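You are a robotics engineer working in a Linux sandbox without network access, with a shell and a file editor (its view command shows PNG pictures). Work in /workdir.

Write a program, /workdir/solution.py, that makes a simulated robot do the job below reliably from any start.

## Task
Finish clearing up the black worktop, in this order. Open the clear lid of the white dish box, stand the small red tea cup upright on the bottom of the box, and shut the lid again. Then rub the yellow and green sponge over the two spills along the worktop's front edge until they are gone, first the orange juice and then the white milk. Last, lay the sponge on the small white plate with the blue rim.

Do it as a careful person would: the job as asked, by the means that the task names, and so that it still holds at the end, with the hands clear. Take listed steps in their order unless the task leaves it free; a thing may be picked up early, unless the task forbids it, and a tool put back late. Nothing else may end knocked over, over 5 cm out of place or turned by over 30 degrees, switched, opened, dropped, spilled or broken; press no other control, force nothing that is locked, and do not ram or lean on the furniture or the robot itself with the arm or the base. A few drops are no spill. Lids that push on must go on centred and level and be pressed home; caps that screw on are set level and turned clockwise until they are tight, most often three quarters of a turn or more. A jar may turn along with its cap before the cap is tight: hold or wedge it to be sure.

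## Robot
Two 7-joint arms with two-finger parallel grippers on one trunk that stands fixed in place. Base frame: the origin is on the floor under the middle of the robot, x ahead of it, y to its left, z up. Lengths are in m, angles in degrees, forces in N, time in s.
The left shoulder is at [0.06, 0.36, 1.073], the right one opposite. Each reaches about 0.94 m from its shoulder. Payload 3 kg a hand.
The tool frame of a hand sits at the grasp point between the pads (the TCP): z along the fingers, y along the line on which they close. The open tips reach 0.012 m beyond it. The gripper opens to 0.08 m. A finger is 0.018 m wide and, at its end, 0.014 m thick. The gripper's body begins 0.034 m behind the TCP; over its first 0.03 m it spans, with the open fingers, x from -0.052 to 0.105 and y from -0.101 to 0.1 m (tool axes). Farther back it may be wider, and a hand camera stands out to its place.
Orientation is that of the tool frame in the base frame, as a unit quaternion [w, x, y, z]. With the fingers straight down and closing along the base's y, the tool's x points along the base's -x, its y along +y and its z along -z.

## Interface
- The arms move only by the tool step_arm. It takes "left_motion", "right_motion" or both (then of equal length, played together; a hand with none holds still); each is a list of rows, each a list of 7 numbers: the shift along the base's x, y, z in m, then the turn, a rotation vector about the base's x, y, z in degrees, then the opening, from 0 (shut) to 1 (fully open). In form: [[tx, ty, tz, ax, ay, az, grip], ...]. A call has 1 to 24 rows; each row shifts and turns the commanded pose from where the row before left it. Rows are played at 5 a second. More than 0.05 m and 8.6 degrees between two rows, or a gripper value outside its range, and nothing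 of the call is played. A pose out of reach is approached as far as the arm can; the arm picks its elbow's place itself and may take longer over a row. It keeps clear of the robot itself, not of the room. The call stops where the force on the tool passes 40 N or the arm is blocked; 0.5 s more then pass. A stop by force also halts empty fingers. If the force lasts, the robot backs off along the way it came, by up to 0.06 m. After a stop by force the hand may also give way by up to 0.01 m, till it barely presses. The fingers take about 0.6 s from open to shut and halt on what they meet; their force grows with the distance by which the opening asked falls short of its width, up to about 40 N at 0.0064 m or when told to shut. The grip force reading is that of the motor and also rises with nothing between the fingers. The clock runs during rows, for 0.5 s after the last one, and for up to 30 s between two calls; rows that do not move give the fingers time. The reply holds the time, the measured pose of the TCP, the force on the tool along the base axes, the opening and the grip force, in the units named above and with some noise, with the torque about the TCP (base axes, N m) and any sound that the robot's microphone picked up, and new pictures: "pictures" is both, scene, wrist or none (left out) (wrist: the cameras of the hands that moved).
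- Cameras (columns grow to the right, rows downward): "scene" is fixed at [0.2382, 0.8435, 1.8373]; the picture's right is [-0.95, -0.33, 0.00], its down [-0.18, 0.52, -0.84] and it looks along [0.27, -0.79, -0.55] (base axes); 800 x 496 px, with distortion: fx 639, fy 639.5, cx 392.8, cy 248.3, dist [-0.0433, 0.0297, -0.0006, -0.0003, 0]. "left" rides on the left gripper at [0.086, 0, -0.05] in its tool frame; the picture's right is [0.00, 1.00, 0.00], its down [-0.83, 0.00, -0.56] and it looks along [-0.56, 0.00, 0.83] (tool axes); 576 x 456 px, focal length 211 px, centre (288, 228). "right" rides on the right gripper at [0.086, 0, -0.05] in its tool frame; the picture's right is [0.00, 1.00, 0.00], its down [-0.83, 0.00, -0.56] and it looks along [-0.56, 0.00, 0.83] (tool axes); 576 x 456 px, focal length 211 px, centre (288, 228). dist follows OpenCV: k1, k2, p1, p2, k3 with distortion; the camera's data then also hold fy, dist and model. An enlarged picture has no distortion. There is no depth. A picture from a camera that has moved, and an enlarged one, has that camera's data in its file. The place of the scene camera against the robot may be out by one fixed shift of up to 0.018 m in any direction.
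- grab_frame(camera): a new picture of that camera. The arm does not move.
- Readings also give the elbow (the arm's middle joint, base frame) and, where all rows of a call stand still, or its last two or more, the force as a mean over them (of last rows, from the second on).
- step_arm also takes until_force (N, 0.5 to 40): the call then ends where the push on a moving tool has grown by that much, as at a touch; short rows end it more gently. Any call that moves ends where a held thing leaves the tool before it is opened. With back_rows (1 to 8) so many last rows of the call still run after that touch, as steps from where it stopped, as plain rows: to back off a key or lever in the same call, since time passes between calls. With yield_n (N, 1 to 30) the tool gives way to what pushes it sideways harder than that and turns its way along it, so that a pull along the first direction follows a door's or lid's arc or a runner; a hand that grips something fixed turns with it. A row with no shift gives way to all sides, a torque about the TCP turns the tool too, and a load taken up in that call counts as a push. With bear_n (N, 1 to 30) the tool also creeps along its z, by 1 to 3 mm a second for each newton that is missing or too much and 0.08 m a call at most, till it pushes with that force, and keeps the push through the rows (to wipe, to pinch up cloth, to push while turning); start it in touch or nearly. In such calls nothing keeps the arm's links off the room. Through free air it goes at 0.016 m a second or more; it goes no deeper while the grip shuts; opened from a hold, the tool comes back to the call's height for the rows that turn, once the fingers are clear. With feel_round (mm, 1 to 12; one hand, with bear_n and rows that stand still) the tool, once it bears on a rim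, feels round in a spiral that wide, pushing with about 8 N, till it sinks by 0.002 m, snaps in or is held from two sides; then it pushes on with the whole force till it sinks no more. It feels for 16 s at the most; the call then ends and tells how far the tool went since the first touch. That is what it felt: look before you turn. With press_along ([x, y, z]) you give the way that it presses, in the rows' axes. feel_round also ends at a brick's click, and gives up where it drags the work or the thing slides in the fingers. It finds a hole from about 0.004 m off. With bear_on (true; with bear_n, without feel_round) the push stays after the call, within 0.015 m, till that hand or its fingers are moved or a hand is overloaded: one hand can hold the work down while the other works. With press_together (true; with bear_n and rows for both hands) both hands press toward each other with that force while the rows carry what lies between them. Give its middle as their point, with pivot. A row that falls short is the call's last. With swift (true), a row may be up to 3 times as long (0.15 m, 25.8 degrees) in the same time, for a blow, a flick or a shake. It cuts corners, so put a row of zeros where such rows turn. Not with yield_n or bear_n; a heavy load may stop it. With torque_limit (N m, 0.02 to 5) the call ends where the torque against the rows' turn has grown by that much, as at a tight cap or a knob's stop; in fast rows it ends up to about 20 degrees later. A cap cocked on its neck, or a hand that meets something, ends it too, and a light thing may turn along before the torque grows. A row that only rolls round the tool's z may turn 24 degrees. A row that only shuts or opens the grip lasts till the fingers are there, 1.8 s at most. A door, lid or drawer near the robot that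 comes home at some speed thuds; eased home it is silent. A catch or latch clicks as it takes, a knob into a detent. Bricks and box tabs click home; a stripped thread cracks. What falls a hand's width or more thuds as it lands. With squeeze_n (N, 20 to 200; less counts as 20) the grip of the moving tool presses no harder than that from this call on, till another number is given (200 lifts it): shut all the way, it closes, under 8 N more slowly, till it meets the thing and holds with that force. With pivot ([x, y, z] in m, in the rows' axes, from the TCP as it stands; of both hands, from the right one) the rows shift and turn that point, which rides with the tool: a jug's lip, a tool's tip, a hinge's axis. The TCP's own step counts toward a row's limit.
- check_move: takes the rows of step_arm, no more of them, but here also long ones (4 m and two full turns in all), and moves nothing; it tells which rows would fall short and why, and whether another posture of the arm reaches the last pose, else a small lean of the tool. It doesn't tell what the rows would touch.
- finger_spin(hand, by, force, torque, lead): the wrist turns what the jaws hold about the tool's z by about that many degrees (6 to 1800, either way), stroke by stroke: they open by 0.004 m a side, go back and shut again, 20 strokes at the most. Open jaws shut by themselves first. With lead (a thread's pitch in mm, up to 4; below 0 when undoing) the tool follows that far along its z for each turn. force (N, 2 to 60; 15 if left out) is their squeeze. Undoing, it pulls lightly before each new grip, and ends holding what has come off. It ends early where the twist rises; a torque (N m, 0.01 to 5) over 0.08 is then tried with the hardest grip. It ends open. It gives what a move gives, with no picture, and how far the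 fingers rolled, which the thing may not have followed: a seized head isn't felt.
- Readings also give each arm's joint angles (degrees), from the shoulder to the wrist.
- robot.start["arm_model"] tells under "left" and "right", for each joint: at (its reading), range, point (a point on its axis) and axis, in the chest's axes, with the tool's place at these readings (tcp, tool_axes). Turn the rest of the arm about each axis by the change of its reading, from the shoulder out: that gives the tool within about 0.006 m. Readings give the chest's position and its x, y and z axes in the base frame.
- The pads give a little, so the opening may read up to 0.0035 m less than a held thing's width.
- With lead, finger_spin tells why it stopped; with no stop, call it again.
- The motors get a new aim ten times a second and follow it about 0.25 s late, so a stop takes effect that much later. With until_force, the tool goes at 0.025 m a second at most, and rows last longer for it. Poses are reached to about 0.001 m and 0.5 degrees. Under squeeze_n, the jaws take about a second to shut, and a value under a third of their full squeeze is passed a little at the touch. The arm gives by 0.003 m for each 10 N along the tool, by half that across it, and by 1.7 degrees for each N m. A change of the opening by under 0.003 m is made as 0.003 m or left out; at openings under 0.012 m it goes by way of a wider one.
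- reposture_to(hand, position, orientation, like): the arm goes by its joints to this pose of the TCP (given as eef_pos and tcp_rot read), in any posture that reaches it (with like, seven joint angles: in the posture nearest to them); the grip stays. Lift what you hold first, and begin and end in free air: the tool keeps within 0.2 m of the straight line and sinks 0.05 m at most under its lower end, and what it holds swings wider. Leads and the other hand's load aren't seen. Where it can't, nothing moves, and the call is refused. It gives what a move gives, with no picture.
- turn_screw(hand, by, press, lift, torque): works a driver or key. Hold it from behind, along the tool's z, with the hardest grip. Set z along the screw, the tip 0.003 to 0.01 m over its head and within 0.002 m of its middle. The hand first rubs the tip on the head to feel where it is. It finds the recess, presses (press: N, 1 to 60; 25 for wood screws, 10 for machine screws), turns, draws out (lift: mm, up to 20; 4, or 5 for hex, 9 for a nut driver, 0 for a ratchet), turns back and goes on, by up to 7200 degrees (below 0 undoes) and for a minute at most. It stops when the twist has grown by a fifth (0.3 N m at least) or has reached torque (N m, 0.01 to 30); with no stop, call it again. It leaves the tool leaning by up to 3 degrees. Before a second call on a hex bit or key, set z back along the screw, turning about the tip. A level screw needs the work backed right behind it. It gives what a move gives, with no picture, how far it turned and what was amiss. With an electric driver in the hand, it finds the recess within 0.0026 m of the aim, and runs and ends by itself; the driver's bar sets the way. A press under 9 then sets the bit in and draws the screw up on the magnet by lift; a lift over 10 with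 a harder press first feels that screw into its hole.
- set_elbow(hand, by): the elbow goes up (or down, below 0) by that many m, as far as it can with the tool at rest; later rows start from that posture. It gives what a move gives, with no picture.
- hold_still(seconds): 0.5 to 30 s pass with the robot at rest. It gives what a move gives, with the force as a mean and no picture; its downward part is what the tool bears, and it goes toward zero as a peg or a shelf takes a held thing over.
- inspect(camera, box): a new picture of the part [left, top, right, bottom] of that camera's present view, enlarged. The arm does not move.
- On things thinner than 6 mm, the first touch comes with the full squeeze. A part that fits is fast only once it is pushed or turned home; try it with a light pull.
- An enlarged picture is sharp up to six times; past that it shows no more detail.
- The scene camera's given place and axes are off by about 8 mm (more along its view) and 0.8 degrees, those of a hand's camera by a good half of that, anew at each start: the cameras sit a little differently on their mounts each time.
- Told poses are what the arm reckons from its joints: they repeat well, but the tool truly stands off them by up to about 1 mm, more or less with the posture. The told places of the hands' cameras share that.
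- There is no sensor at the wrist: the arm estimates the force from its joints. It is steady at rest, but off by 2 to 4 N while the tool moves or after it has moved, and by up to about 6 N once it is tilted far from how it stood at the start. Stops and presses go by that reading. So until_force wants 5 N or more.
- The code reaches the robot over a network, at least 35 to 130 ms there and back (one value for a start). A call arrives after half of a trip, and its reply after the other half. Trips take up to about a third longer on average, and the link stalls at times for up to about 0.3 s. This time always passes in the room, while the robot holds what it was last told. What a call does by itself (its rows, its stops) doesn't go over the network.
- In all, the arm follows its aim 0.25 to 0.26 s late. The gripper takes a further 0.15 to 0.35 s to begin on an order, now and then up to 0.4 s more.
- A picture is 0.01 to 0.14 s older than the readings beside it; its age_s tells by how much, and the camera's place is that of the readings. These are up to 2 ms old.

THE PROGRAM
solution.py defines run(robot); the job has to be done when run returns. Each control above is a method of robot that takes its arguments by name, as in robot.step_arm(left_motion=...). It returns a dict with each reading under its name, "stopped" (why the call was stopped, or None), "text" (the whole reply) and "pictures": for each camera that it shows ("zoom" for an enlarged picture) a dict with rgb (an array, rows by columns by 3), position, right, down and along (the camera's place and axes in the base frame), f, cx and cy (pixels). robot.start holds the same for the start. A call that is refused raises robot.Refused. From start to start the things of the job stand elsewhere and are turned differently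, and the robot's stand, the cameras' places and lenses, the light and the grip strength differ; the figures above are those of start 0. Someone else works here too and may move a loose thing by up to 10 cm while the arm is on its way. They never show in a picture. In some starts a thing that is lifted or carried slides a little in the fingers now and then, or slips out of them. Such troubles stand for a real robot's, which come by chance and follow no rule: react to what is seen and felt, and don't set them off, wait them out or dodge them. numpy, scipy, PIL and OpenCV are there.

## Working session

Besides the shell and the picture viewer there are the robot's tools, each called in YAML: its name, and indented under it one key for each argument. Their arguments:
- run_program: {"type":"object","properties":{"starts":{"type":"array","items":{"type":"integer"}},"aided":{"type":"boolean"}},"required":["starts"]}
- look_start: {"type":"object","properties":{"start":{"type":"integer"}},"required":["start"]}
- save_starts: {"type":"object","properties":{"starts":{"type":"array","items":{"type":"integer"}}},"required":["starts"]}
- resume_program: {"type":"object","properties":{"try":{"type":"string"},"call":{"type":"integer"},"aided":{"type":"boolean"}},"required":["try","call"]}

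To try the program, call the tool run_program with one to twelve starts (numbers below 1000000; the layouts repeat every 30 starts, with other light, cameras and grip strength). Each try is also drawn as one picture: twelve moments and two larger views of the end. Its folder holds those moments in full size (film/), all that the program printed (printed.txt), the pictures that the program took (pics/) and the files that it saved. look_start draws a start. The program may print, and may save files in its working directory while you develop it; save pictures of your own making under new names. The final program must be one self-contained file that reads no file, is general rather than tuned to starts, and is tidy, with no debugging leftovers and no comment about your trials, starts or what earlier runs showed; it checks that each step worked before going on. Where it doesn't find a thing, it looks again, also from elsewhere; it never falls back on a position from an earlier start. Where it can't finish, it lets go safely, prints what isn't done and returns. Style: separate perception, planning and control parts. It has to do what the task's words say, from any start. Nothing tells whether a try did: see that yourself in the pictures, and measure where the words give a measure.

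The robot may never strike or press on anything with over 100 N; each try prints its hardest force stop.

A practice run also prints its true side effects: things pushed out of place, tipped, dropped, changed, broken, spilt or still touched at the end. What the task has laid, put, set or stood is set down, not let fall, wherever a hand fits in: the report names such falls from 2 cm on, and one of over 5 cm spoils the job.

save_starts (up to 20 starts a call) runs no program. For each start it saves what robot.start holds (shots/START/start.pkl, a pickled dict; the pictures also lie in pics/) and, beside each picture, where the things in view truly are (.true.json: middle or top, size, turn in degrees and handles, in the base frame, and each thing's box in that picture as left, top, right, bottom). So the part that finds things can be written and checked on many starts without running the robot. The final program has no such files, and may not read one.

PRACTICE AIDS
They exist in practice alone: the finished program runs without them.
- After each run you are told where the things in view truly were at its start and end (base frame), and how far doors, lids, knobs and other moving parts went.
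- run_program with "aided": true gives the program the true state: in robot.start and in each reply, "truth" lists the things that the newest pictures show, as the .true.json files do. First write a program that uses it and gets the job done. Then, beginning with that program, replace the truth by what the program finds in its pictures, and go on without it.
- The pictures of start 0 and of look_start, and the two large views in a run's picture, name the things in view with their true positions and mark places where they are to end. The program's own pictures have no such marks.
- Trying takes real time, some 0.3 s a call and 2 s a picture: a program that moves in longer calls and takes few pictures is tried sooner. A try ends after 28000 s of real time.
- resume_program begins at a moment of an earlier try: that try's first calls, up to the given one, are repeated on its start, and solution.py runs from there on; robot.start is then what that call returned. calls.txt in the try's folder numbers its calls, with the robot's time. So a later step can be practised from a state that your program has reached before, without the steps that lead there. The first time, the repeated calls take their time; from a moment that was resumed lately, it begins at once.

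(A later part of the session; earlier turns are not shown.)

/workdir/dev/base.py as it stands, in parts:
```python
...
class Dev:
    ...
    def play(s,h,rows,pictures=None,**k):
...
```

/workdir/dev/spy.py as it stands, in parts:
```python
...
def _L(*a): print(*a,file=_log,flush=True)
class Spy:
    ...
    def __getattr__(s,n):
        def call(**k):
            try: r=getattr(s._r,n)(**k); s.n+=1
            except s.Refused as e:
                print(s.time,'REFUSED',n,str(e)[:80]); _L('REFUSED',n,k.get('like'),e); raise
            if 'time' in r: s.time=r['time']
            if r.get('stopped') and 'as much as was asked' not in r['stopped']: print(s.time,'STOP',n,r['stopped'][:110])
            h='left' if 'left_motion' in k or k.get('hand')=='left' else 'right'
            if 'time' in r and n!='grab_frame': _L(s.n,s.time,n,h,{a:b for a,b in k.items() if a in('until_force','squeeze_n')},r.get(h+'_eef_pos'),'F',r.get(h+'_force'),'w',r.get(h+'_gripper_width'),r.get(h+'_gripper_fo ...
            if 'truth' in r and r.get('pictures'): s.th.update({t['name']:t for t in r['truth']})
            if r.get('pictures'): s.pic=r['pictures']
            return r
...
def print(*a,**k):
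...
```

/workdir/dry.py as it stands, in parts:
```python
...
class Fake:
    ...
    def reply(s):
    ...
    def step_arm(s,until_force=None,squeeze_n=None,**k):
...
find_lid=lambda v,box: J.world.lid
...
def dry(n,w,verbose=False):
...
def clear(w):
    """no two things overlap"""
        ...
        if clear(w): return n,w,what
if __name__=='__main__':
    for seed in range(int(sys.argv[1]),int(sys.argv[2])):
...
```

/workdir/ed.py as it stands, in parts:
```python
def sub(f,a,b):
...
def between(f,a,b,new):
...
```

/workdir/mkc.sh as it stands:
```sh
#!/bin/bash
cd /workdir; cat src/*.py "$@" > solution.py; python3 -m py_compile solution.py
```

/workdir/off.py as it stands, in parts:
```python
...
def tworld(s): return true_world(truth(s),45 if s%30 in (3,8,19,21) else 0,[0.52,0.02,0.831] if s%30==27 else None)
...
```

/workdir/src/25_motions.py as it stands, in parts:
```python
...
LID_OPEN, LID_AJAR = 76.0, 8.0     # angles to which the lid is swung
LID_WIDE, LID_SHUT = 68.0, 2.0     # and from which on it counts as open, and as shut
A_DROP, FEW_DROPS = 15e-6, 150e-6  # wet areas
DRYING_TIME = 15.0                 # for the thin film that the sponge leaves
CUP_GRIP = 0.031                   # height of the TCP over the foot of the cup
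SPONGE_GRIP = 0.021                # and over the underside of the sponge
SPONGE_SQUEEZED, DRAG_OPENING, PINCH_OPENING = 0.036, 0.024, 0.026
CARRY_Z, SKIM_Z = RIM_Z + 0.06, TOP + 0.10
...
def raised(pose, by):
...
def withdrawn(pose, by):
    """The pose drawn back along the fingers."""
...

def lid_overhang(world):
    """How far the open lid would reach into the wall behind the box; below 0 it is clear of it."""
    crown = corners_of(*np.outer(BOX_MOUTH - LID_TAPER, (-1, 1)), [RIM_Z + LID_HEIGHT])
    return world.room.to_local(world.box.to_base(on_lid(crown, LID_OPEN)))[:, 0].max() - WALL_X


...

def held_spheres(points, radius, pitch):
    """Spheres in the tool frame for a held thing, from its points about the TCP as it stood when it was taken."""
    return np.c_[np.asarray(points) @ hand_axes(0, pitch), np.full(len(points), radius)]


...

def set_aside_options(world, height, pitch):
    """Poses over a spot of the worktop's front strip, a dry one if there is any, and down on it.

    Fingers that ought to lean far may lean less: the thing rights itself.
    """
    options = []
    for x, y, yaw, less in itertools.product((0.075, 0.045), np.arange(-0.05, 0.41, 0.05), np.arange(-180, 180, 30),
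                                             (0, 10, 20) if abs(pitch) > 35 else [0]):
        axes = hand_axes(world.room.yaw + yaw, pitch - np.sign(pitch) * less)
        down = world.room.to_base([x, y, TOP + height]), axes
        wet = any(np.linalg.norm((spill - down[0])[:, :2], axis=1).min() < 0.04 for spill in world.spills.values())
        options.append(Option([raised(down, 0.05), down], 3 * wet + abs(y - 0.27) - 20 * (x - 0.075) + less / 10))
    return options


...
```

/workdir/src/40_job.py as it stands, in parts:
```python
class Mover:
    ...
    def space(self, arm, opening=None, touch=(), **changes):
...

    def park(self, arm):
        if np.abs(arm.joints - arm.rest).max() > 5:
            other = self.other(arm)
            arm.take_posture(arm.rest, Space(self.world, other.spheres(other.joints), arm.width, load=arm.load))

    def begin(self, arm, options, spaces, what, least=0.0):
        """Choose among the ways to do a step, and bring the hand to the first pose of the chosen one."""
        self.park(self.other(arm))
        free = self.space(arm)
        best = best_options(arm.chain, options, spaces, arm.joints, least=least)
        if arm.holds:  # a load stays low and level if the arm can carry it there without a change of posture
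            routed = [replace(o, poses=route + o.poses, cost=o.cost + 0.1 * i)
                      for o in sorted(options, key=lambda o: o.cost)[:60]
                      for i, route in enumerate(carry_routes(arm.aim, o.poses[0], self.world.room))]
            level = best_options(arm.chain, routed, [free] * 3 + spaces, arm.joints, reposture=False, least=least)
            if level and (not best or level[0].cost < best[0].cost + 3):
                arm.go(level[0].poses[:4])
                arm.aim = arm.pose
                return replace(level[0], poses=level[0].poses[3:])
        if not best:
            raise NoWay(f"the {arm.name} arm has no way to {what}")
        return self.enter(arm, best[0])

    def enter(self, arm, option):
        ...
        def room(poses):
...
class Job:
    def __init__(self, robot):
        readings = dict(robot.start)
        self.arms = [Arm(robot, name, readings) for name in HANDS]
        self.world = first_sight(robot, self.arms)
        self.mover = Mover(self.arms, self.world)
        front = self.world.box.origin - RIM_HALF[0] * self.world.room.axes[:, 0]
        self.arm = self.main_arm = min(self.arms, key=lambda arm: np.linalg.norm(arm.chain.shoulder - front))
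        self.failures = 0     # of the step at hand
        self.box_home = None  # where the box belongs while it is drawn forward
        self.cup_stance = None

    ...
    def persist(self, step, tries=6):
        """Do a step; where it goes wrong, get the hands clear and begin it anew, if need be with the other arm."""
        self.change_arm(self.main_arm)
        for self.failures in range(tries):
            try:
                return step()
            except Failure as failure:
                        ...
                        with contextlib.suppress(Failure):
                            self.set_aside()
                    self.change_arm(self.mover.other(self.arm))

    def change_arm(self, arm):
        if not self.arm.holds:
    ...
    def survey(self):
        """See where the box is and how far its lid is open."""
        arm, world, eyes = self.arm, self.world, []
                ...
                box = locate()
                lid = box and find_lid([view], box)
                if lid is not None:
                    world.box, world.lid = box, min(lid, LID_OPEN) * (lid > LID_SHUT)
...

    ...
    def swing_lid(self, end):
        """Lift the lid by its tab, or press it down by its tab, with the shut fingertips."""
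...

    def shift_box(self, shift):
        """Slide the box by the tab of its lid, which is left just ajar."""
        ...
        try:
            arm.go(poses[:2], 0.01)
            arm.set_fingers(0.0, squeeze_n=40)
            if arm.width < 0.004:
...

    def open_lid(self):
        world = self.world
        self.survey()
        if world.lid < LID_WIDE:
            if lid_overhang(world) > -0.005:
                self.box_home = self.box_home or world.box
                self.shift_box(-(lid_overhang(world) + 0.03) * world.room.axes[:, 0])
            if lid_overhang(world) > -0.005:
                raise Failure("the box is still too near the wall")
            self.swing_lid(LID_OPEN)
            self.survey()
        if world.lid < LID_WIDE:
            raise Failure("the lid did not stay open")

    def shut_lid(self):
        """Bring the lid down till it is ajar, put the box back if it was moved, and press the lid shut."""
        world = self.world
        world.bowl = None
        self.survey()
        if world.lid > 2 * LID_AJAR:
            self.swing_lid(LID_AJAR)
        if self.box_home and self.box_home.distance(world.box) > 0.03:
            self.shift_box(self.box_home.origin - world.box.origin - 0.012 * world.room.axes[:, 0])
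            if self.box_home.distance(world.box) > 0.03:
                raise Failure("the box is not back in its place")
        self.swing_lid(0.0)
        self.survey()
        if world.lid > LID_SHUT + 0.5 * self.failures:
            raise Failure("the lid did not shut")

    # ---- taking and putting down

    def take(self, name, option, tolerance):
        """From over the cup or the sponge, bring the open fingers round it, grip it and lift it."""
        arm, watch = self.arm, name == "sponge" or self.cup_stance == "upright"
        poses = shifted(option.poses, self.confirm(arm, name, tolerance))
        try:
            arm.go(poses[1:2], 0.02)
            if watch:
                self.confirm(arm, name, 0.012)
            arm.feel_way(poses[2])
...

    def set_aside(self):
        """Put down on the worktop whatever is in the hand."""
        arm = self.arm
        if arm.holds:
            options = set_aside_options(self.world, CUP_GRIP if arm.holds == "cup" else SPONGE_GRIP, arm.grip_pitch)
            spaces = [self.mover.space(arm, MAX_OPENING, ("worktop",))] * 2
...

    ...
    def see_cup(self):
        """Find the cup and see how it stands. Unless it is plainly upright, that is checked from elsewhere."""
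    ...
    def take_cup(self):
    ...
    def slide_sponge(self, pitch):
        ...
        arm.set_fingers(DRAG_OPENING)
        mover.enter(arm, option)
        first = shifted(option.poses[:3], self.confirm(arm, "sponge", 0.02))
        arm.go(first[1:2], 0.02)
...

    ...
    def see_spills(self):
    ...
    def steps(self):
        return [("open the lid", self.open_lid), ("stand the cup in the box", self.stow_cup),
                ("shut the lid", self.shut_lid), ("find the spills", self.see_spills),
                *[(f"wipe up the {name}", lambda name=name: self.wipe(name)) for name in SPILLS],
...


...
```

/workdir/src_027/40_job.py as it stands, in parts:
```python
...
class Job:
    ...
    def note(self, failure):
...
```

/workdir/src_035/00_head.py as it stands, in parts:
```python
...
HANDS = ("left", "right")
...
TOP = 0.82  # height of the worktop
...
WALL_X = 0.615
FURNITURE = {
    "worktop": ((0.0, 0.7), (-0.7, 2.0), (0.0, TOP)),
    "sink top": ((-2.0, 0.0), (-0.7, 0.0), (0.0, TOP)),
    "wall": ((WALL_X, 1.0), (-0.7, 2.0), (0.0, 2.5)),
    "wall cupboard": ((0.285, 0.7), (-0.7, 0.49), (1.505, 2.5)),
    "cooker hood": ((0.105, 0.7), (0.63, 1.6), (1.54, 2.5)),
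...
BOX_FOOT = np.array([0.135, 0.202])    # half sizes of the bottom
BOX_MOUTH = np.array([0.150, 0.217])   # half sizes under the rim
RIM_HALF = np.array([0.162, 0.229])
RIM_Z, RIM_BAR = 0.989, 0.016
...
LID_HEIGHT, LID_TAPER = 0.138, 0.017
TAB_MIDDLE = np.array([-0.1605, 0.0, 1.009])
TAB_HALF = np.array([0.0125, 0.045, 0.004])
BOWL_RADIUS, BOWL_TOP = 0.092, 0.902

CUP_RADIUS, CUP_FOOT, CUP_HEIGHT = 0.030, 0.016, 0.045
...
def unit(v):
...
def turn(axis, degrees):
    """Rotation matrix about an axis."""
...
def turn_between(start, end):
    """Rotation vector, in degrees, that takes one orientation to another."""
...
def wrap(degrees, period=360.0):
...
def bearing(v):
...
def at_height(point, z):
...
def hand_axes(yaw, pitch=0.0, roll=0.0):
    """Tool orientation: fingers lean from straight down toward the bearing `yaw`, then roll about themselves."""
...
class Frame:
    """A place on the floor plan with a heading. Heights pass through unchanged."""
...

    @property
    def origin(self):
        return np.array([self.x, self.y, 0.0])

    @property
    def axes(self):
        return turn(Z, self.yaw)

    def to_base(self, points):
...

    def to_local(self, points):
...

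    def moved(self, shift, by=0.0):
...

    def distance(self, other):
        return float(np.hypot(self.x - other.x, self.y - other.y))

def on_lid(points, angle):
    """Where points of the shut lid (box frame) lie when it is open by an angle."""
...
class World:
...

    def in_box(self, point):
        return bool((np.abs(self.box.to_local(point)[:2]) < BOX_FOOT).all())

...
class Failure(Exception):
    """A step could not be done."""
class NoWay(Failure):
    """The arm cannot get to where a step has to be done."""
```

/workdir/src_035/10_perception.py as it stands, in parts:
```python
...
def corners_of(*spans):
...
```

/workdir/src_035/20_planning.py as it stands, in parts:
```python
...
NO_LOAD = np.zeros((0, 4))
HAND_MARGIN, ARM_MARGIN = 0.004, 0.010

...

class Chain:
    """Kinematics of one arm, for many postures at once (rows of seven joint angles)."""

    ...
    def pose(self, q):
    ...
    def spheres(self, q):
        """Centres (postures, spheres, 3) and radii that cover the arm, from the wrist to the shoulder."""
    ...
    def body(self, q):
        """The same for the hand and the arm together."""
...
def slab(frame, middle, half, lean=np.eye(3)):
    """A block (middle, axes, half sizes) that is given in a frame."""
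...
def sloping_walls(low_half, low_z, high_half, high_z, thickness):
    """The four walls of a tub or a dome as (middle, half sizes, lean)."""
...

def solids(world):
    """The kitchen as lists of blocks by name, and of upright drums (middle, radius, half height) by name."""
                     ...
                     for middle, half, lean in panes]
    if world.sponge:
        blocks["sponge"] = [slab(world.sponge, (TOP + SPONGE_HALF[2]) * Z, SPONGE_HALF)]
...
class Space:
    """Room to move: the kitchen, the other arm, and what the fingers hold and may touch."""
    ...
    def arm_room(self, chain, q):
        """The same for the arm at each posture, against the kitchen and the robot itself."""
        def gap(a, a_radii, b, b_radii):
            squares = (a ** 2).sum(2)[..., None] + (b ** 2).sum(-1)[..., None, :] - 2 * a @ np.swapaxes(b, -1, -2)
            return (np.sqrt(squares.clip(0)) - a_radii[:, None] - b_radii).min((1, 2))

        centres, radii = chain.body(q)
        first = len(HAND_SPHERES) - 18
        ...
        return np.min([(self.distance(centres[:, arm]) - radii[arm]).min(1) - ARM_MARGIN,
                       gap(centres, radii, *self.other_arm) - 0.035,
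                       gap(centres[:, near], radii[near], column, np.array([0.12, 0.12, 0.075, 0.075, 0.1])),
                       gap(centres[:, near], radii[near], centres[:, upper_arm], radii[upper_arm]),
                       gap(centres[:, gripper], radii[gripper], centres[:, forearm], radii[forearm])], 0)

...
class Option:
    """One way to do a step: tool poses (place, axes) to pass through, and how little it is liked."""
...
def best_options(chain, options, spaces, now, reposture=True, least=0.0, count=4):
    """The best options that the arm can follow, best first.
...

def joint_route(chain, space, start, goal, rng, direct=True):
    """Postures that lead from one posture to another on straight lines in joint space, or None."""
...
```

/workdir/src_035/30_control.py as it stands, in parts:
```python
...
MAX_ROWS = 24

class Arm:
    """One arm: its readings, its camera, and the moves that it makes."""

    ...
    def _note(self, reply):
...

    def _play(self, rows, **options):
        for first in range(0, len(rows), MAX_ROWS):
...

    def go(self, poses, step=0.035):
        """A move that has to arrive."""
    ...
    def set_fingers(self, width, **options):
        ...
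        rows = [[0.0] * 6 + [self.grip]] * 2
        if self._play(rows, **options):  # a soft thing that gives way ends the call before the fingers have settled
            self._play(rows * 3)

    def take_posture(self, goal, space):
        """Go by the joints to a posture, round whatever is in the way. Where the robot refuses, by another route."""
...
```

```bash
cd /workdir && cp -r src src_036 && python3 - <<'E'
from ed import *
# ---- model
sub('00_head.py','''    def distance(self, other):
''','''    def toward(self, other, part):
        return self.moved((other.origin - self.origin) * part, wrap(other.yaw - self.yaw) * part)

    def distance(self, other):
''')
sub('00_head.py','''BOWL_RADIUS, BOWL_TOP''','''BOX_SWEEP = 0.235                      # how far the rounded corners of its bottom reach
BOWL_RADIUS, BOWL_TOP''')
sub('00_head.py','''    def in_box(self, point):
''','''    @property
    def work_place(self):
        """Where the box has room to be turned round, and its lid to swing."""
        return Frame(*self.room.to_base([0.305, 0.28, 0])[:2], self.room.yaw)

    def in_box(self, point):
''')
# ---- planning
between('20_planning.py','def solids(world):','    if world.sponge:','''def box_blocks(box, lid):
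    crown, crown_z = BOX_MOUTH - LID_TAPER, RIM_Z + LID_HEIGHT
    panes = list(sloping_walls(BOX_MOUTH, RIM_Z, crown, crown_z, 0.004))
    panes += [((crown_z - 0.002) * Z, (*crown, 0.002), np.eye(3)), (TAB_MIDDLE, TAB_HALF, np.eye(3))]
    return {"box": [slab(box, *wall) for wall in sloping_walls(BOX_FOOT, TOP, BOX_MOUTH, RIM_Z, 0.005)],
            "rim": [slab(box, *wall) for wall in sloping_walls(RIM_HALF, RIM_Z - RIM_BAR, RIM_HALF, RIM_Z, 0.014)],
            "lid": [slab(box, on_lid(middle, lid), half, turn(Y, lid) @ lean) for middle, half, lean in panes]}


def solids(world):
    """The kitchen as lists of blocks by name, and of upright drums (middle, radius, half height) by name."""
    blocks = {name: [slab(world.room, np.mean(span, 1), np.ptp(span, axis=1) / 2)] for name, span in FURNITURE.items()}
    if world.box:
        blocks.update(box_blocks(world.box, world.lid))
''')
sub('20_planning.py','''        def gap(a, a_radii, b, b_radii):
            squares = (a ** 2).sum(2)[..., None] + (b ** 2).sum(-1)[..., None, :] - 2 * a @ np.swapaxes(b, -1, -2)
            return (np.sqrt(squares.clip(0)) - a_radii[:, None] - b_radii).min((1, 2))

''','')
s=open('src/20_planning.py').read()
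s=s.replace('''                       gap(centres, radii, *self.other_arm) - 0.035,
                       gap(centres[:, near], radii[near], column, np.array([0.12, 0.12, 0.075, 0.075, 0.1])),
                       gap(centres[:, near], radii[near], centres[:, upper_arm], radii[upper_arm]),
                       gap(centres[:, gripper], radii[gripper], centres[:, forearm], radii[forearm])], 0)''','''                       least_gap(centres, radii, *self.other_arm) - ARMS_APART,
                       least_gap(centres[:, near], radii[near], column, np.array([0.12, 0.12, 0.075, 0.075, 0.1])),
                       least_gap(centres[:, near], radii[near], centres[:, upper_arm], radii[upper_arm]),
                       least_gap(centres[:, gripper], radii[gripper], centres[:, forearm], radii[forearm])], 0)''')
s=s.replace('HAND_MARGIN, ARM_MARGIN = 0.004, 0.010','HAND_MARGIN, ARM_MARGIN, ARMS_APART = 0.004, 0.010, 0.035')
s=s.replace('''class Chain:
''','''def least_gap(a, a_radii, b, b_radii):
    """For each posture, the least distance between two sets of spheres."""
    squares = (a ** 2).sum(2)[..., None] + (b ** 2).sum(-1)[..., None, :] - 2 * a @ np.swapaxes(b, -1, -2)
    return (np.sqrt(squares.clip(0)) - a_radii[:, None] - b_radii).min((1, 2))


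class Chain:
''')
s=s.replace('''def joint_route(''','''def best_pair(chains, choices):
    """Of each arm's options the two that go best together: the hands far apart, the arms clear of each other."""
    def cost(pair):
        spread = np.linalg.norm(pair[0].poses[1][0] - pair[1].poses[1][0])
        return pair[0].cost + pair[1].cost + 0.5 / spread if spread > 0.15 else np.inf

    for pair in sorted(itertools.product(*choices), key=cost):
        left, right = (chain.body(np.linspace(o.posture, o.final, 4)) for chain, o in zip(chains, pair))
        if cost(pair) < np.inf and least_gap(*left, *right).min() > ARMS_APART + 0.02:
            return pair
    return None


def joint_route(''')
open('src/20_planning.py','w').write(s)
# ---- motions
sub('25_motions.py','DRAG_OPENING, PINCH_OPENING = 0.036, 0.024, 0.026','DRAG_OPENING, RIM_OPENING = 0.036, 0.024, 0.04')
between('25_motions.py','def lid_overhang(world):','def held_spheres','''def box_is_handy(world):
    """Whether the lid's tab faces the robot, and the open lid would stay clear of the wall behind the box."""
    crown = world.box.to_base(on_lid(corners_of(*np.outer(BOX_MOUTH - LID_TAPER, (-1, 1)), [RIM_Z + LID_HEIGHT]), LID_OPEN))
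    return abs(wrap(world.box.yaw - world.room.yaw)) < 10 and world.room.to_local(crown)[:, 0].max() < WALL_X - 0.005


def stroke_ends(box, goal, pivot):
    """Where one stroke may take the box on its way to a goal, the longest first. Only at the pivot is it turned far."""
    by = wrap(goal.yaw - box.yaw)
    if abs(by) > SLIGHT_TURN and box.distance(pivot) < 0.015:
        return [replace(pivot, yaw=box.yaw + np.sign(by) * span) for span in np.minimum(abs(by), (46, 36, 26, 16))]
    return [box.toward(replace(pivot, yaw=box.yaw) if abs(by) > SLIGHT_TURN else goal, part) for part in (1.0, 0.5)]


def rim_grips():
    """Tool poses, in the box's frame, with one fingertip on the rim and one under it; each with its cost."""
    spots = [(sign * (RIM_HALF - 0.003), -sign) for sign in corners_of((-1, 1), (-1, 1))]
    spots += [((sign * RIM_HALF[0], y), (-sign, 0)) for sign in (-1, 1) for y in (-0.2, -0.14, -0.08, 0.08, 0.14, 0.2)]
    spots += [((x, sign * RIM_HALF[1]), (0, -sign)) for sign in (-1, 1) for x in (-0.135, -0.07, 0.0, 0.07, 0.135)]
    for (spot, inward), swing, pitch, roll in itertools.product(spots, (-25, 0, 25), (72, 84), (-90, 90)):
        axes = hand_axes(bearing(inward) + swing, pitch, roll)
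        yield (at_height(spot, RIM_Z - RIM_BAR / 2) - abs(swing) / 12000 * axes[:, 2], axes), abs(swing) / 25 + (84 - pitch) / 24


def rim_poses(grip, boxes):
    return [(box.to_base(grip[0]), box.axes @ grip[1]) for box in boxes]


def rim_options(boxes):
    """Ways for one hand to take the rim, go along with the box through some places and leave it again."""
    ways = [(rim_poses(grip, boxes), cost, grip) for grip, cost in rim_grips()]
    return [Option([withdrawn(poses[0], 0.04), *poses, withdrawn(poses[-1], 0.04)], cost, grip) for poses, cost, grip in ways]


''')
sub('25_motions.py','A_DROP, FEW_DROPS','''SLIGHT_TURN = 8.0                  # of the box, which it may make anywhere
A_DROP, FEW_DROPS''')
sub('25_motions.py','''def set_aside_options(world, height, pitch):
    """Poses over a spot of the worktop's front strip, a dry one if there is any, and down on it.
''','''def set_aside_options(world, height, pitch, reach):
    """Poses over a spot of the worktop's front strip, dry and out of the box's reach if it can be, and down on it.
''')
sub('25_motions.py','''        options.append(Option([raised(down, 0.05), down], 3 * wet + abs(y - 0.27) - 20 * (x - 0.075) + less / 10))''',
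'''        swept = world.work_place.distance(Frame(*down[0][:2])) < reach
        options.append(Option([raised(down, 0.05), down], 3 * wet + 20 * swept + abs(y - 0.27) - 20 * (x - 0.075) + less / 10))''')
# ---- control
between('30_control.py','    def _play(self, rows','    def go(self','''    def rows(self, poses, step):
        """The rows that lead the commanded pose through tool poses on straight lines."""
        rows = []
        for place, axes in poses:
            shift, twist = place - self.aim[0], turn_between(self.aim[1], axes)
            count = int(np.ceil(max(np.linalg.norm(shift) / step, np.linalg.norm(twist) / min(8.0, 400 * step))))
            if count:
                rows += [[*map(float, shift / count), *map(float, twist / count), self.grip]] * count
            self.aim = place, axes
        return rows

    def move(self, poses, step=0.035, **options):
        """Go through tool poses. Gives the reason why it stopped early, or None."""
        return play({self: self.rows(poses, step)}, **options)

''')
sub('30_control.py','''        if self._play(rows, **options):  # a soft thing that gives way ends the call before the fingers have settled
            self._play(rows * 3)''','''        if play({self: rows}, **options):  # a soft thing that gives way ends the call before the fingers have settled
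            play({self: rows * 3})''')
sub('30_control.py','''class Arm:
''','''def play(rows, **options):
    """Play the rows of one arm, or equally many of each. Gives the reason why it stopped early, or None."""
    lead = next(iter(rows))
    for first in range(0, len(rows[lead]), MAX_ROWS):
        motions = {f"{arm.name}_motion": rows[arm][first:first + MAX_ROWS] for arm in rows}
        try:
            stopped = lead.note(lead.robot.step_arm(**motions, **options))
        except lead.robot.Refused as refusal:
            stopped = str(refusal)
        if stopped:
            for arm in rows:
                arm.aim = arm.pose
            return stopped
    return None


class Arm:
''')
s=open('src/30_control.py').read().replace('_note(','note(');open('src/30_control.py','w').write(s)
# ---- job
between('40_job.py','    def park(self, arm):','    def begin(self','''    def travel(self, arm, posture):
        other = self.other(arm)
        arm.take_posture(posture, Space(self.world, other.spheres(other.joints), arm.width, load=arm.load))

    def park(self, arm):
        if np.abs(arm.joints - arm.rest).max() > 5:
            self.travel(arm, arm.rest)

''')
sub('40_job.py','''        self.park(self.other(arm))
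        arm.take_posture(option.posture, self.space(arm))
        arm.go''','''        self.travel(arm, option.posture)
        arm.go''')
sub('40_job.py','''        mover.enter(arm, option)
''','''        mover.park(mover.other(arm))
        mover.enter(arm, option)
''')
sub('40_job.py','# where the box belongs while it is drawn forward','# where the box belongs while it stands elsewhere')
sub('40_job.py','''                lid = box and find_lid([view], box)
''','''                askew = box and abs(wrap(box.yaw - world.room.yaw, 180)) > 15
                lid = world.lid if askew else box and find_lid([view], box)
''')
sub('40_job.py','"""See where the box is and how far its lid is open."""','"""See where the box is and, unless it stands askew and may hide the tab, how far its lid is open."""')
between('40_job.py','    def shift_box(self','    # ---- taking and putting down','''    def open_lid(self):
        self.survey()
        if self.world.lid < LID_WIDE:
            self.bring_box()
            self.swing_lid(LID_OPEN)
            self.survey()
        if self.world.lid < LID_WIDE:
            raise Failure("the lid did not stay open")

    def shut_lid(self):
        """Bring the lid down till it is ajar, and then press it shut."""
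        world = self.world
        world.bowl = None
        self.survey()
        if world.lid > 2 * LID_AJAR:
            self.swing_lid(LID_AJAR)
        self.swing_lid(0.0)
        self.survey()
        if world.lid > LID_SHUT + 0.5 * self.failures:
            raise Failure("the lid did not shut")

    # ---- the box

    def plan_stroke(self, goal):
        """Where the next stroke is to take the box, and an option for each hand to do it."""
        world, mover = self.world, self.mover
        for end in stroke_ends(world.box, goal, world.work_place):
            options, choices = rim_options([world.box.toward(end, part) for part in (0, 1 / 3, 2 / 3, 1)]), []
            for arm in self.arms:
                before, along, after = (mover.space(arm, RIM_OPENING, ("box", "rim", "lid"), box=box)
                                        for box in (world.box, None, end))
                choices.append(best_options(arm.chain, options, [before] * 2 + [along] * 3 + [after], arm.joints, count=120))
            pair = best_pair([arm.chain for arm in self.arms], choices)
            if pair:
                return end, dict(zip(self.arms, pair))
        raise NoWay("the hands have no way to move the box")

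    def slide_box(self, end, options):
        """Pinch the rim with both hands, slide the box smoothly to a place, and let go."""
        world = self.world
        boxes = [world.box.toward(end, part) for part in (1 - np.cos(np.linspace(0, np.pi, MAX_ROWS + 1))) / 2]
        for arm in sorted(options, key=lambda arm: arm is not self.arm):
            arm.set_fingers(RIM_OPENING)
            self.mover.enter(arm, options[arm])
        ways = {arm: rim_poses(option.note, boxes) for arm, option in options.items()}
        try:
            for arm, way in ways.items():
                arm.go(way[:1], 0.008)
                arm.set_fingers(0.0, squeeze_n=20)
                if not 0.6 < arm.width / RIM_BAR < 1.5:
                    raise Failure("the fingers missed the box's rim")
            stopped = play({arm: arm.rows(way[1:], 0.05) for arm, way in ways.items()}, until_force=25)
            world.box = boxes[np.argmin([np.linalg.norm(place - self.arm.pose[0]) for place, _ in ways[self.arm]])]
            if stopped:
                raise Failure(f"the box did not follow: {stopped}")
        finally:
            for arm in ways:
                arm.set_fingers(RIM_OPENING)
            for arm in ways:
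                arm.move([withdrawn(arm.aim, 0.04)], 0.02)

    def move_box(self, goal):
        """Take the box to a place stroke by stroke, and see after each one where it is."""
        world = self.world
        for _ in range(14):
            if world.box.distance(goal) < 0.012 and abs(wrap(world.box.yaw - goal.yaw)) < 3:
                return
            self.slide_box(*self.plan_stroke(goal))
            self.survey()
        raise Failure("the box did not get to its place")

    def bring_box(self):
        """If the lid cannot be opened where the box stands, move it; if it has to be turned, first the cup out of its way."""
        world, reach = self.world, BOX_SWEEP + CUP_RADIUS + 0.02
        if box_is_handy(world):
            return
        self.box_home = self.box_home or world.box
        if abs(wrap(world.box.yaw - world.room.yaw)) > SLIGHT_TURN:
            if not self.arm.holds:
                self.see_cup()
                if world.cup.distance(world.work_place) < reach:
                    self.see_spills()
                    self.take_cup()
            self.set_aside(reach + 0.01)
        self.move_box(world.work_place)

    def return_box(self):
        if self.box_home:
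            home, place = self.box_home, self.world.work_place
            self.survey()
            self.move_box(home.moved(unit(place.origin - home.origin) * 0.008))  # just short of what stands behind it

''')
sub('40_job.py','''    def set_aside(self):
        """Put down on the worktop whatever is in the hand."""''','''    def set_aside(self, reach=0.0):
        """Put down on the worktop whatever is in the hand, further than `reach` from the box's work place."""''')
sub('40_job.py','''            options = set_aside_options(self.world, CUP_GRIP if arm.holds == "cup" else SPONGE_GRIP, arm.grip_pitch)''',
'''            height = CUP_GRIP if arm.holds == "cup" else SPONGE_GRIP
            options = set_aside_options(self.world, height, arm.grip_pitch, reach)''')
sub('40_job.py','''                ("shut the lid", self.shut_lid), ("find the spills", self.see_spills),''','''                ("shut the lid", self.shut_lid), ("leave the box in its place", self.return_box),
                ("find the spills", self.see_spills),''')
sub('40_job.py','''        self.set_aside()
        self.mover.park(self.arm)
''','''        self.set_aside()
        for arm in self.arms:
            self.mover.park(arm)
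''')
E
cat > t39.py <<'E'
import sys
src=open('/workdir/dry.py').read(); exec(src[:src.index("if __name__")])
_sq=Fake.step_arm
def step(s,**k):
    r=_sq(s,**k)
    if k.get('squeeze_n') and getattr(s,'rim',0):
        for h in HANDS:
            if h+'_motion' in k: s.held[h]=s.w[h]=0.016
        return s.reply()
    return r
Fake.step_arm=step
_sb=Job.slide_box
def sb(j,end,options):
    w=j.world; c=w.room.to_local(w.box.origin)
    if V: sys.stderr.write(f"  {j.arm.robot.t:.0f} {c[:2]} {wrap(w.box.yaw-w.room.yaw):.0f} -> {w.room.to_local(end.origin)[:2]} {wrap(end.yaw-w.room.yaw):.0f} "+' | '.join(f"{a.name} {bearing(w.room.to_local(o.poses[1][0])-c)%360:.0f} {o.note[0][:2]} c{o.cost:.1f} cl{o.clearance:.3f}" for a,o in options.items())+'\n')
    j.arm.robot.rim=1; j.strokes=getattr(j,'strokes',0)+1
    try: _sb(j,end,options)
    finally: j.arm.robot.rim=0
Job.slide_box=sb
V=1
if __name__=='__main__':
  for n in map(int,sys.argv[1:]): print(n,dry(n,tworld(n)),flush=True)
E
export OMP_NUM_THREADS=1; python3 t39.py 9 25
```

```text
9 ok sim 881 cpu 64 []  []
25 ok sim 319 cpu 34 []  []  30 [0.343 0.23 ] 177 -> [0.305 0.28 ] 177 left 126 [ 0.162 -0.2  ] c1.5 cl0.032 | right 232 [0.159 0.226] c1.4 cl0.022
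  76 [0.305 0.28 ] 177 -> [0.305 0.28 ] 141 left 203 [0.164 0.081] c4.6 cl0.019 | right 126 [ 0.162 -0.2  ] c1.6 cl0.022
  145 [0.305 0.28 ] 141 -> [0.305 0.28 ] 95 left 115 [ 0.164 -0.081] c3.8 cl0.019 | right 182 [0.164 0.141] c5.0 cl0.007
  194 [0.305 0.28 ] 95 -> [0.305 0.28 ] 49 left 146 [0.162 0.2  ] c1.9 cl0.015 | right 234 [-0.162  0.14 ] c2.4 cl0.021
  241 [0.305 0.28 ] 49 -> [0.305 0.28 ] 3 left 174 [-0.161  0.227] c3.5 cl0.026 | right 255 [-0.164 -0.081] c2.9 cl0.015
  293 [0.305 0.28 ] 3 -> [0.305 0.28 ] 0 left 132 [-0.162  0.2  ] c1.2 cl0.032 | right 238 [-0.159 -0.226] c1.4 cl0.023
  437 [0.305 0.28 ] 0 -> [0.305 0.28 ] 46 left 129 [-0.162  0.2  ] c1.5 cl0.021 | right 206 [-0.164 -0.081] c4.7 cl0.019
  486 [0.305 0.28 ] 46 -> [0.305 0.28 ] 92 left 97 [0.162 0.2  ] c1.5 cl0.020 | right 200 [-0.162  0.08 ] c1.2 cl0.016
  535 [0.305 0.28 ] 92 -> [0.305 0.28 ] 128 left 66 [ 0.162 -0.08 ] c3.1 cl0.024 | right 143 [0.162 0.2  ] c1.3 cl0.014
  577 [0.305 0.28 ] 128 -> [0.305 0.28 ] 164 left 179 [0.164 0.201] c4.5 cl0.019 | right 102 [ 0.162 -0.08 ] c1.5 cl0.024
  646 [0.305 0.28 ] 164 -> [0.305 0.28 ] 177 left 190 [0.162 0.08 ] c1.7 cl0.024 | right 109 [ 0.161 -0.227] c2.2 cl0.026
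  704 [0.305 0.28 ] 177 -> [0.338 0.236] 177 left 126 [ 0.162 -0.2  ] c1.5 cl0.032 | right 232 [0.159 0.226] c1.1 cl0.030
  7 [0.434 0.257] -1 -> [0.305 0.28 ] 0 left 128 [-0.162  0.2  ] c1.6 cl0.022 | right 234 [-0.159 -0.226] c1.0 cl0.026
  151 [0.305 0.28 ] 0 -> [0.426 0.258] -1 left 129 [-0.162  0.2  ] c1.5 cl0.022 | right 235 [-0.159 -0.226] c1.1 cl0.030
```

```bash
cd /workdir && python3 - <<'E'
from ed import *
sub('25_motions.py','''        return [replace(pivot, yaw=box.yaw + np.sign(by) * span) for span in np.minimum(abs(by), (46, 36, 26, 16))]''',
'''        return [replace(pivot, yaw=box.yaw + by / count) for count in np.unique(np.ceil(abs(by) / np.array([46, 34, 24, 14])))]''')
between('20_planning.py','def best_pair(','def joint_route(','''def best_pair(chains, choices):
    """Of each arm's options the two that go best together: the hands far apart, the arms uncrossed and clear."""
    pairs = []
    for left, right in itertools.product(*choices):
        across = left.poses[1][0] - right.poses[1][0]
        if np.linalg.norm(across) > 0.15 and across[1] > 0:
            pairs.append((left.cost + right.cost + 0.5 / np.linalg.norm(across), (left, right)))
    for _, pair in sorted(pairs, key=lambda entry: entry[0]):
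        left, right = (chain.body(np.linspace(o.posture, o.final, 4)) for chain, o in zip(chains, pair))
        if least_gap(*left, *right).min() > ARMS_APART + 0.02:
            return pair
    return None


''')
sub('40_job.py','abs(wrap(world.box.yaw - goal.yaw)) < 3:','abs(wrap(world.box.yaw - goal.yaw)) < 4:')
E
export OMP_NUM_THREADS=1; python3 t39.py 9
```

```text
9 ok sim 880 cpu 49 []  []  30 [0.343 0.23 ] 177 -> [0.305 0.28 ] 177 left 126 [ 0.162 -0.2  ] c1.5 cl0.032 | right 232 [0.159 0.226] c1.4 cl0.022
  76 [0.305 0.28 ] 177 -> [0.305 0.28 ] 148 left 104 [ 0.071 -0.231] c4.7 cl0.002 | right 203 [0.164 0.079] c2.4 cl0.020
  127 [0.305 0.28 ] 148 -> [0.305 0.28 ] 111 left 107 [ 0.164 -0.141] c3.3 cl0.019 | right 188 [0.162 0.14 ] c1.3 cl0.032
  176 [0.305 0.28 ] 111 -> [0.305 0.28 ] 83 left 84 [ 0.162 -0.08 ] c1.8 cl0.024 | right 166 [0.159 0.226] c1.0 cl0.030
  221 [0.305 0.28 ] 83 -> [0.305 0.28 ] 42 left 124 [0.164 0.141] c3.1 cl0.019 | right 237 [-0.162  0.08 ] c1.4 cl0.015
  271 [0.305 0.28 ] 42 -> [0.305 0.28 ] 0 left 171 [-0.162  0.2  ] c1.3 cl0.032 | right 248 [-0.164 -0.081] c3.9 cl0.019
  423 [0.305 0.28 ] 0 -> [0.305 0.28 ] 44 left 129 [-0.162  0.2  ] c1.4 cl0.032 | right 206 [-0.164 -0.081] c4.7 cl0.019
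  474 [0.305 0.28 ] 44 -> [0.305 0.28 ] 89 left 71 [0.164 0.081] c3.6 cl0.019 | right 198 [-0.162  0.08 ] c1.5 cl0.022
  522 [0.305 0.28 ] 89 -> [0.305 0.28 ] 101 left 62 [ 0.162 -0.08 ] c1.5 cl0.024 | right 214 [-0.159  0.226] c1.6 cl0.030
  566 [0.305 0.28 ] 101 -> [0.305 0.28 ] 139 left 75 [ 0.164 -0.081] c2.5 cl0.019 | right 142 [0.162 0.14 ] c0.9 cl0.021
  608 [0.305 0.28 ] 139 -> [0.305 0.28 ] 158 left 113 [ 0.164 -0.079] c3.7 cl0.019 | right 212 [0.07  0.229] c1.0 cl0.023
  654 [0.305 0.28 ] 158 -> [0.305 0.28 ] 177 left 108 [ 0.164 -0.199] c2.5 cl0.020 | right 218 [0.136 0.231] c2.0 cl0.020
  696 [0.305 0.28 ] 177 -> [0.338 0.236] 177 left 126 [ 0.162 -0.2  ] c1.5 cl0.032 | right 232 [0.159 0.226] c0.9 cl0.030
```

```bash
cd /workdir && python3 - <<'E'
s=open('dev/spy.py').read()
s=s.replace("            if 'truth' in r and","            if 'left_motion' in k and 'right_motion' in k: _L('      and right',r.get('right_eef_pos'),'F',r.get('right_force'),'w',r.get('right_gripper_width'))\n            if 'truth' in r and")
open('dev/spy.py','w').write(s)
E
./mkc.sh dev/spy.py
```

```text
(no output)
```

run_program:
  starts: [39,55]
  aided: true

```text
start 39: the program ran to its end; ended at 506 s after 315 calls; force stops 0; side effects: dish box was pushed out of place; picture: runs/037_start39/film.png
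truly, at the start (base frame, m): dish box lid middle [0.731, -0.285, 1.081], turned to -0.0 degrees (shut 0.0, open 80.0); tea cup middle [0.462, -0.247, 0.842], turned -110.0 degrees; dish box top [0.728, -0.285, 0.825], turned 87.0 degrees; sponge middle [0.64, 0.045, 0.836]; plate middle [0.47, 0.02, 0.831], turned -90.0 degrees; cooker hood fan switch middle [0.502, 0.195, 1.559], slid to -0.0 (shut 0.0, open 0.014); cooker hood light switch middle [0.502, 0.235, 1.559], slid to -0.0 (shut 0.0, open 0.014)
truly, at the end (base frame, m): dish box lid middle [0.699, -0.23, 1.084], turned to 1.1 degrees (shut 0.0, open 80.0); tea cup middle [0.462, -0.462, 0.842], turned -141.0 degrees; dish box top [0.7, -0.229, 0.825], turned -47.0 degrees; sponge middle [0.643, 0.05, 0.836]; plate middle [0.47, 0.02, 0.831], turned -90.0 degrees
truly, parts that move: dish box lid turns from 0 (shut) to 80 (open) degrees: -0 at the start, -0 to 1.1 on the way, 1.1 at the end; cooker hood fan switch slides from 0 (shut) to 14 (open) mm: -0 at the start, -0 to -0 on the way, -0 at the end; cooker hood light switch slides from 0 (shut) to 14 (open) mm: -0 at the start, -0 to -0 on the way, -0 at the end; cooker hood grease filter turns from 0 (shut) to 80 (open) degrees: 0 at the start, 0 to 0 on the way, 0 at the end; bowl cupboard door turns from 0 (shut) to 92 (open) degrees: 0 at the start, 0 to 0 on the way, 0 at the end; dish cupboard door turns from 0 (shut) to 88 (open) degrees: 0 at the start, 0 to 0 on the way, 0 at the end; gas hob right knob turns from 0 (shut) to 160 (open) degrees: 0 at the start, 0 to 0 on the way, 0 at the end; gas hob left knob turns from 0 (shut) to 160 (open) degrees: 0 at the start, 0 to 0 on the way, 0 at the end
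155.5 REFUSED reposture_to it found no way there; nothing moved
157.5 REFUSED reposture_to it found no way there; nothing moved
158.9 REFUSED reposture_to it found no way there; nothing moved
160.7 REFUSED reposture_to it found no way there; nothing moved
160.7 Trying again, as the right arm found no free way.
242.0 REFUSED reposture_to it found no way there; nothing moved
243.4 REFUSED reposture_to it found no way there; nothing moved
244.8 REFUSED reposture_to it found no way there; nothing moved
246.1 REFUSED reposture_to it found no way there; nothing moved
246.1 Trying again, as the right arm found no free way.
385.8 REFUSED reposture_to it found no way there; nothing moved
385.8 REFUSED reposture_to it found no way there; nothing moved
385.8 REFUSED reposture_to it found no way there; nothing moved
385.8 REFUSED reposture_to it found no way there; nothing moved
385.8 Trying again, as the left arm found no free way.
419.6 REFUSED reposture_to it found no way there; nothing moved
420.9 REFUSED reposture_to it found no way there; nothing moved
420.9 REFUSED reposture_to it found no way there; nothing moved
420.9 REFUSED reposture_to it found no way there; nothing moved
420.9 Trying again, as the left arm found no free way.
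453.2 REFUSED reposture_to it found no way there; nothing moved
455.8 REFUSED reposture_to it found no way there; nothing moved
457.3 REFUSED reposture_to it found no way there; nothing moved
458.5 REFUSED reposture_to it found no way there; nothing moved
458.5 Trying again, as the left arm found no free way.
493.9 REFUSED reposture_to it found no way there; nothing moved
495.3 REFUSED reposture_to it found no way there; nothing moved
495.3 REFUSED reposture_to it found no way there; nothing moved
495.3 REFUSED reposture_to it found no way there; nothing moved
Not done, as the left arm found no free way: open the lid; stand the cup in the box; shut the lid; leave the box in its place; find the spills; wipe up the orange juice; wipe up the white milk; lay the sponge on the plate.
cpu 32

start 55: the program ran to its end; ended at 392 s after 211 calls; force stops 0; side effects: none; picture: runs/037_start55/film.png
truly, at the start (base frame, m): dish box lid middle [0.866, -0.258, 1.081], turned to -0.0 degrees (shut 0.0, open 80.0); tea cup middle [0.499, -0.24, 0.842], turned -90.0 degrees; sponge middle [0.649, 0.039, 0.836]; plate middle [0.52, 0.02, 0.831], turned -90.0 degrees
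truly, at the end (base frame, m): dish box lid middle [0.86, -0.255, 1.082], turned to 0.2 degrees (shut 0.0, open 80.0); tea cup middle [0.881, -0.215, 0.847], turned -165.0 degrees; sponge middle [0.518, 0.02, 0.844]; plate middle [0.52, 0.02, 0.831], turned -90.0 degrees
truly, parts that move: dish box lid turns from 0 (shut) to 80 (open) degrees: -0 at the start, -0 to 76.3 on the way, 0.2 at the end; dish cupboard door turns from 0 (shut) to 88 (open) degrees: 0 at the start, 0 to 0 on the way, 0 at the end; gas hob right knob turns from 0 (shut) to 160 (open) degrees: 0 at the start, 0 to 0 on the way, 0 at the end; bowl cupboard door turns from 0 (shut) to 92 (open) degrees: 0 at the start, 0 to 0 on the way, 0 at the end
The worktop is cleared.
cpu 44
```

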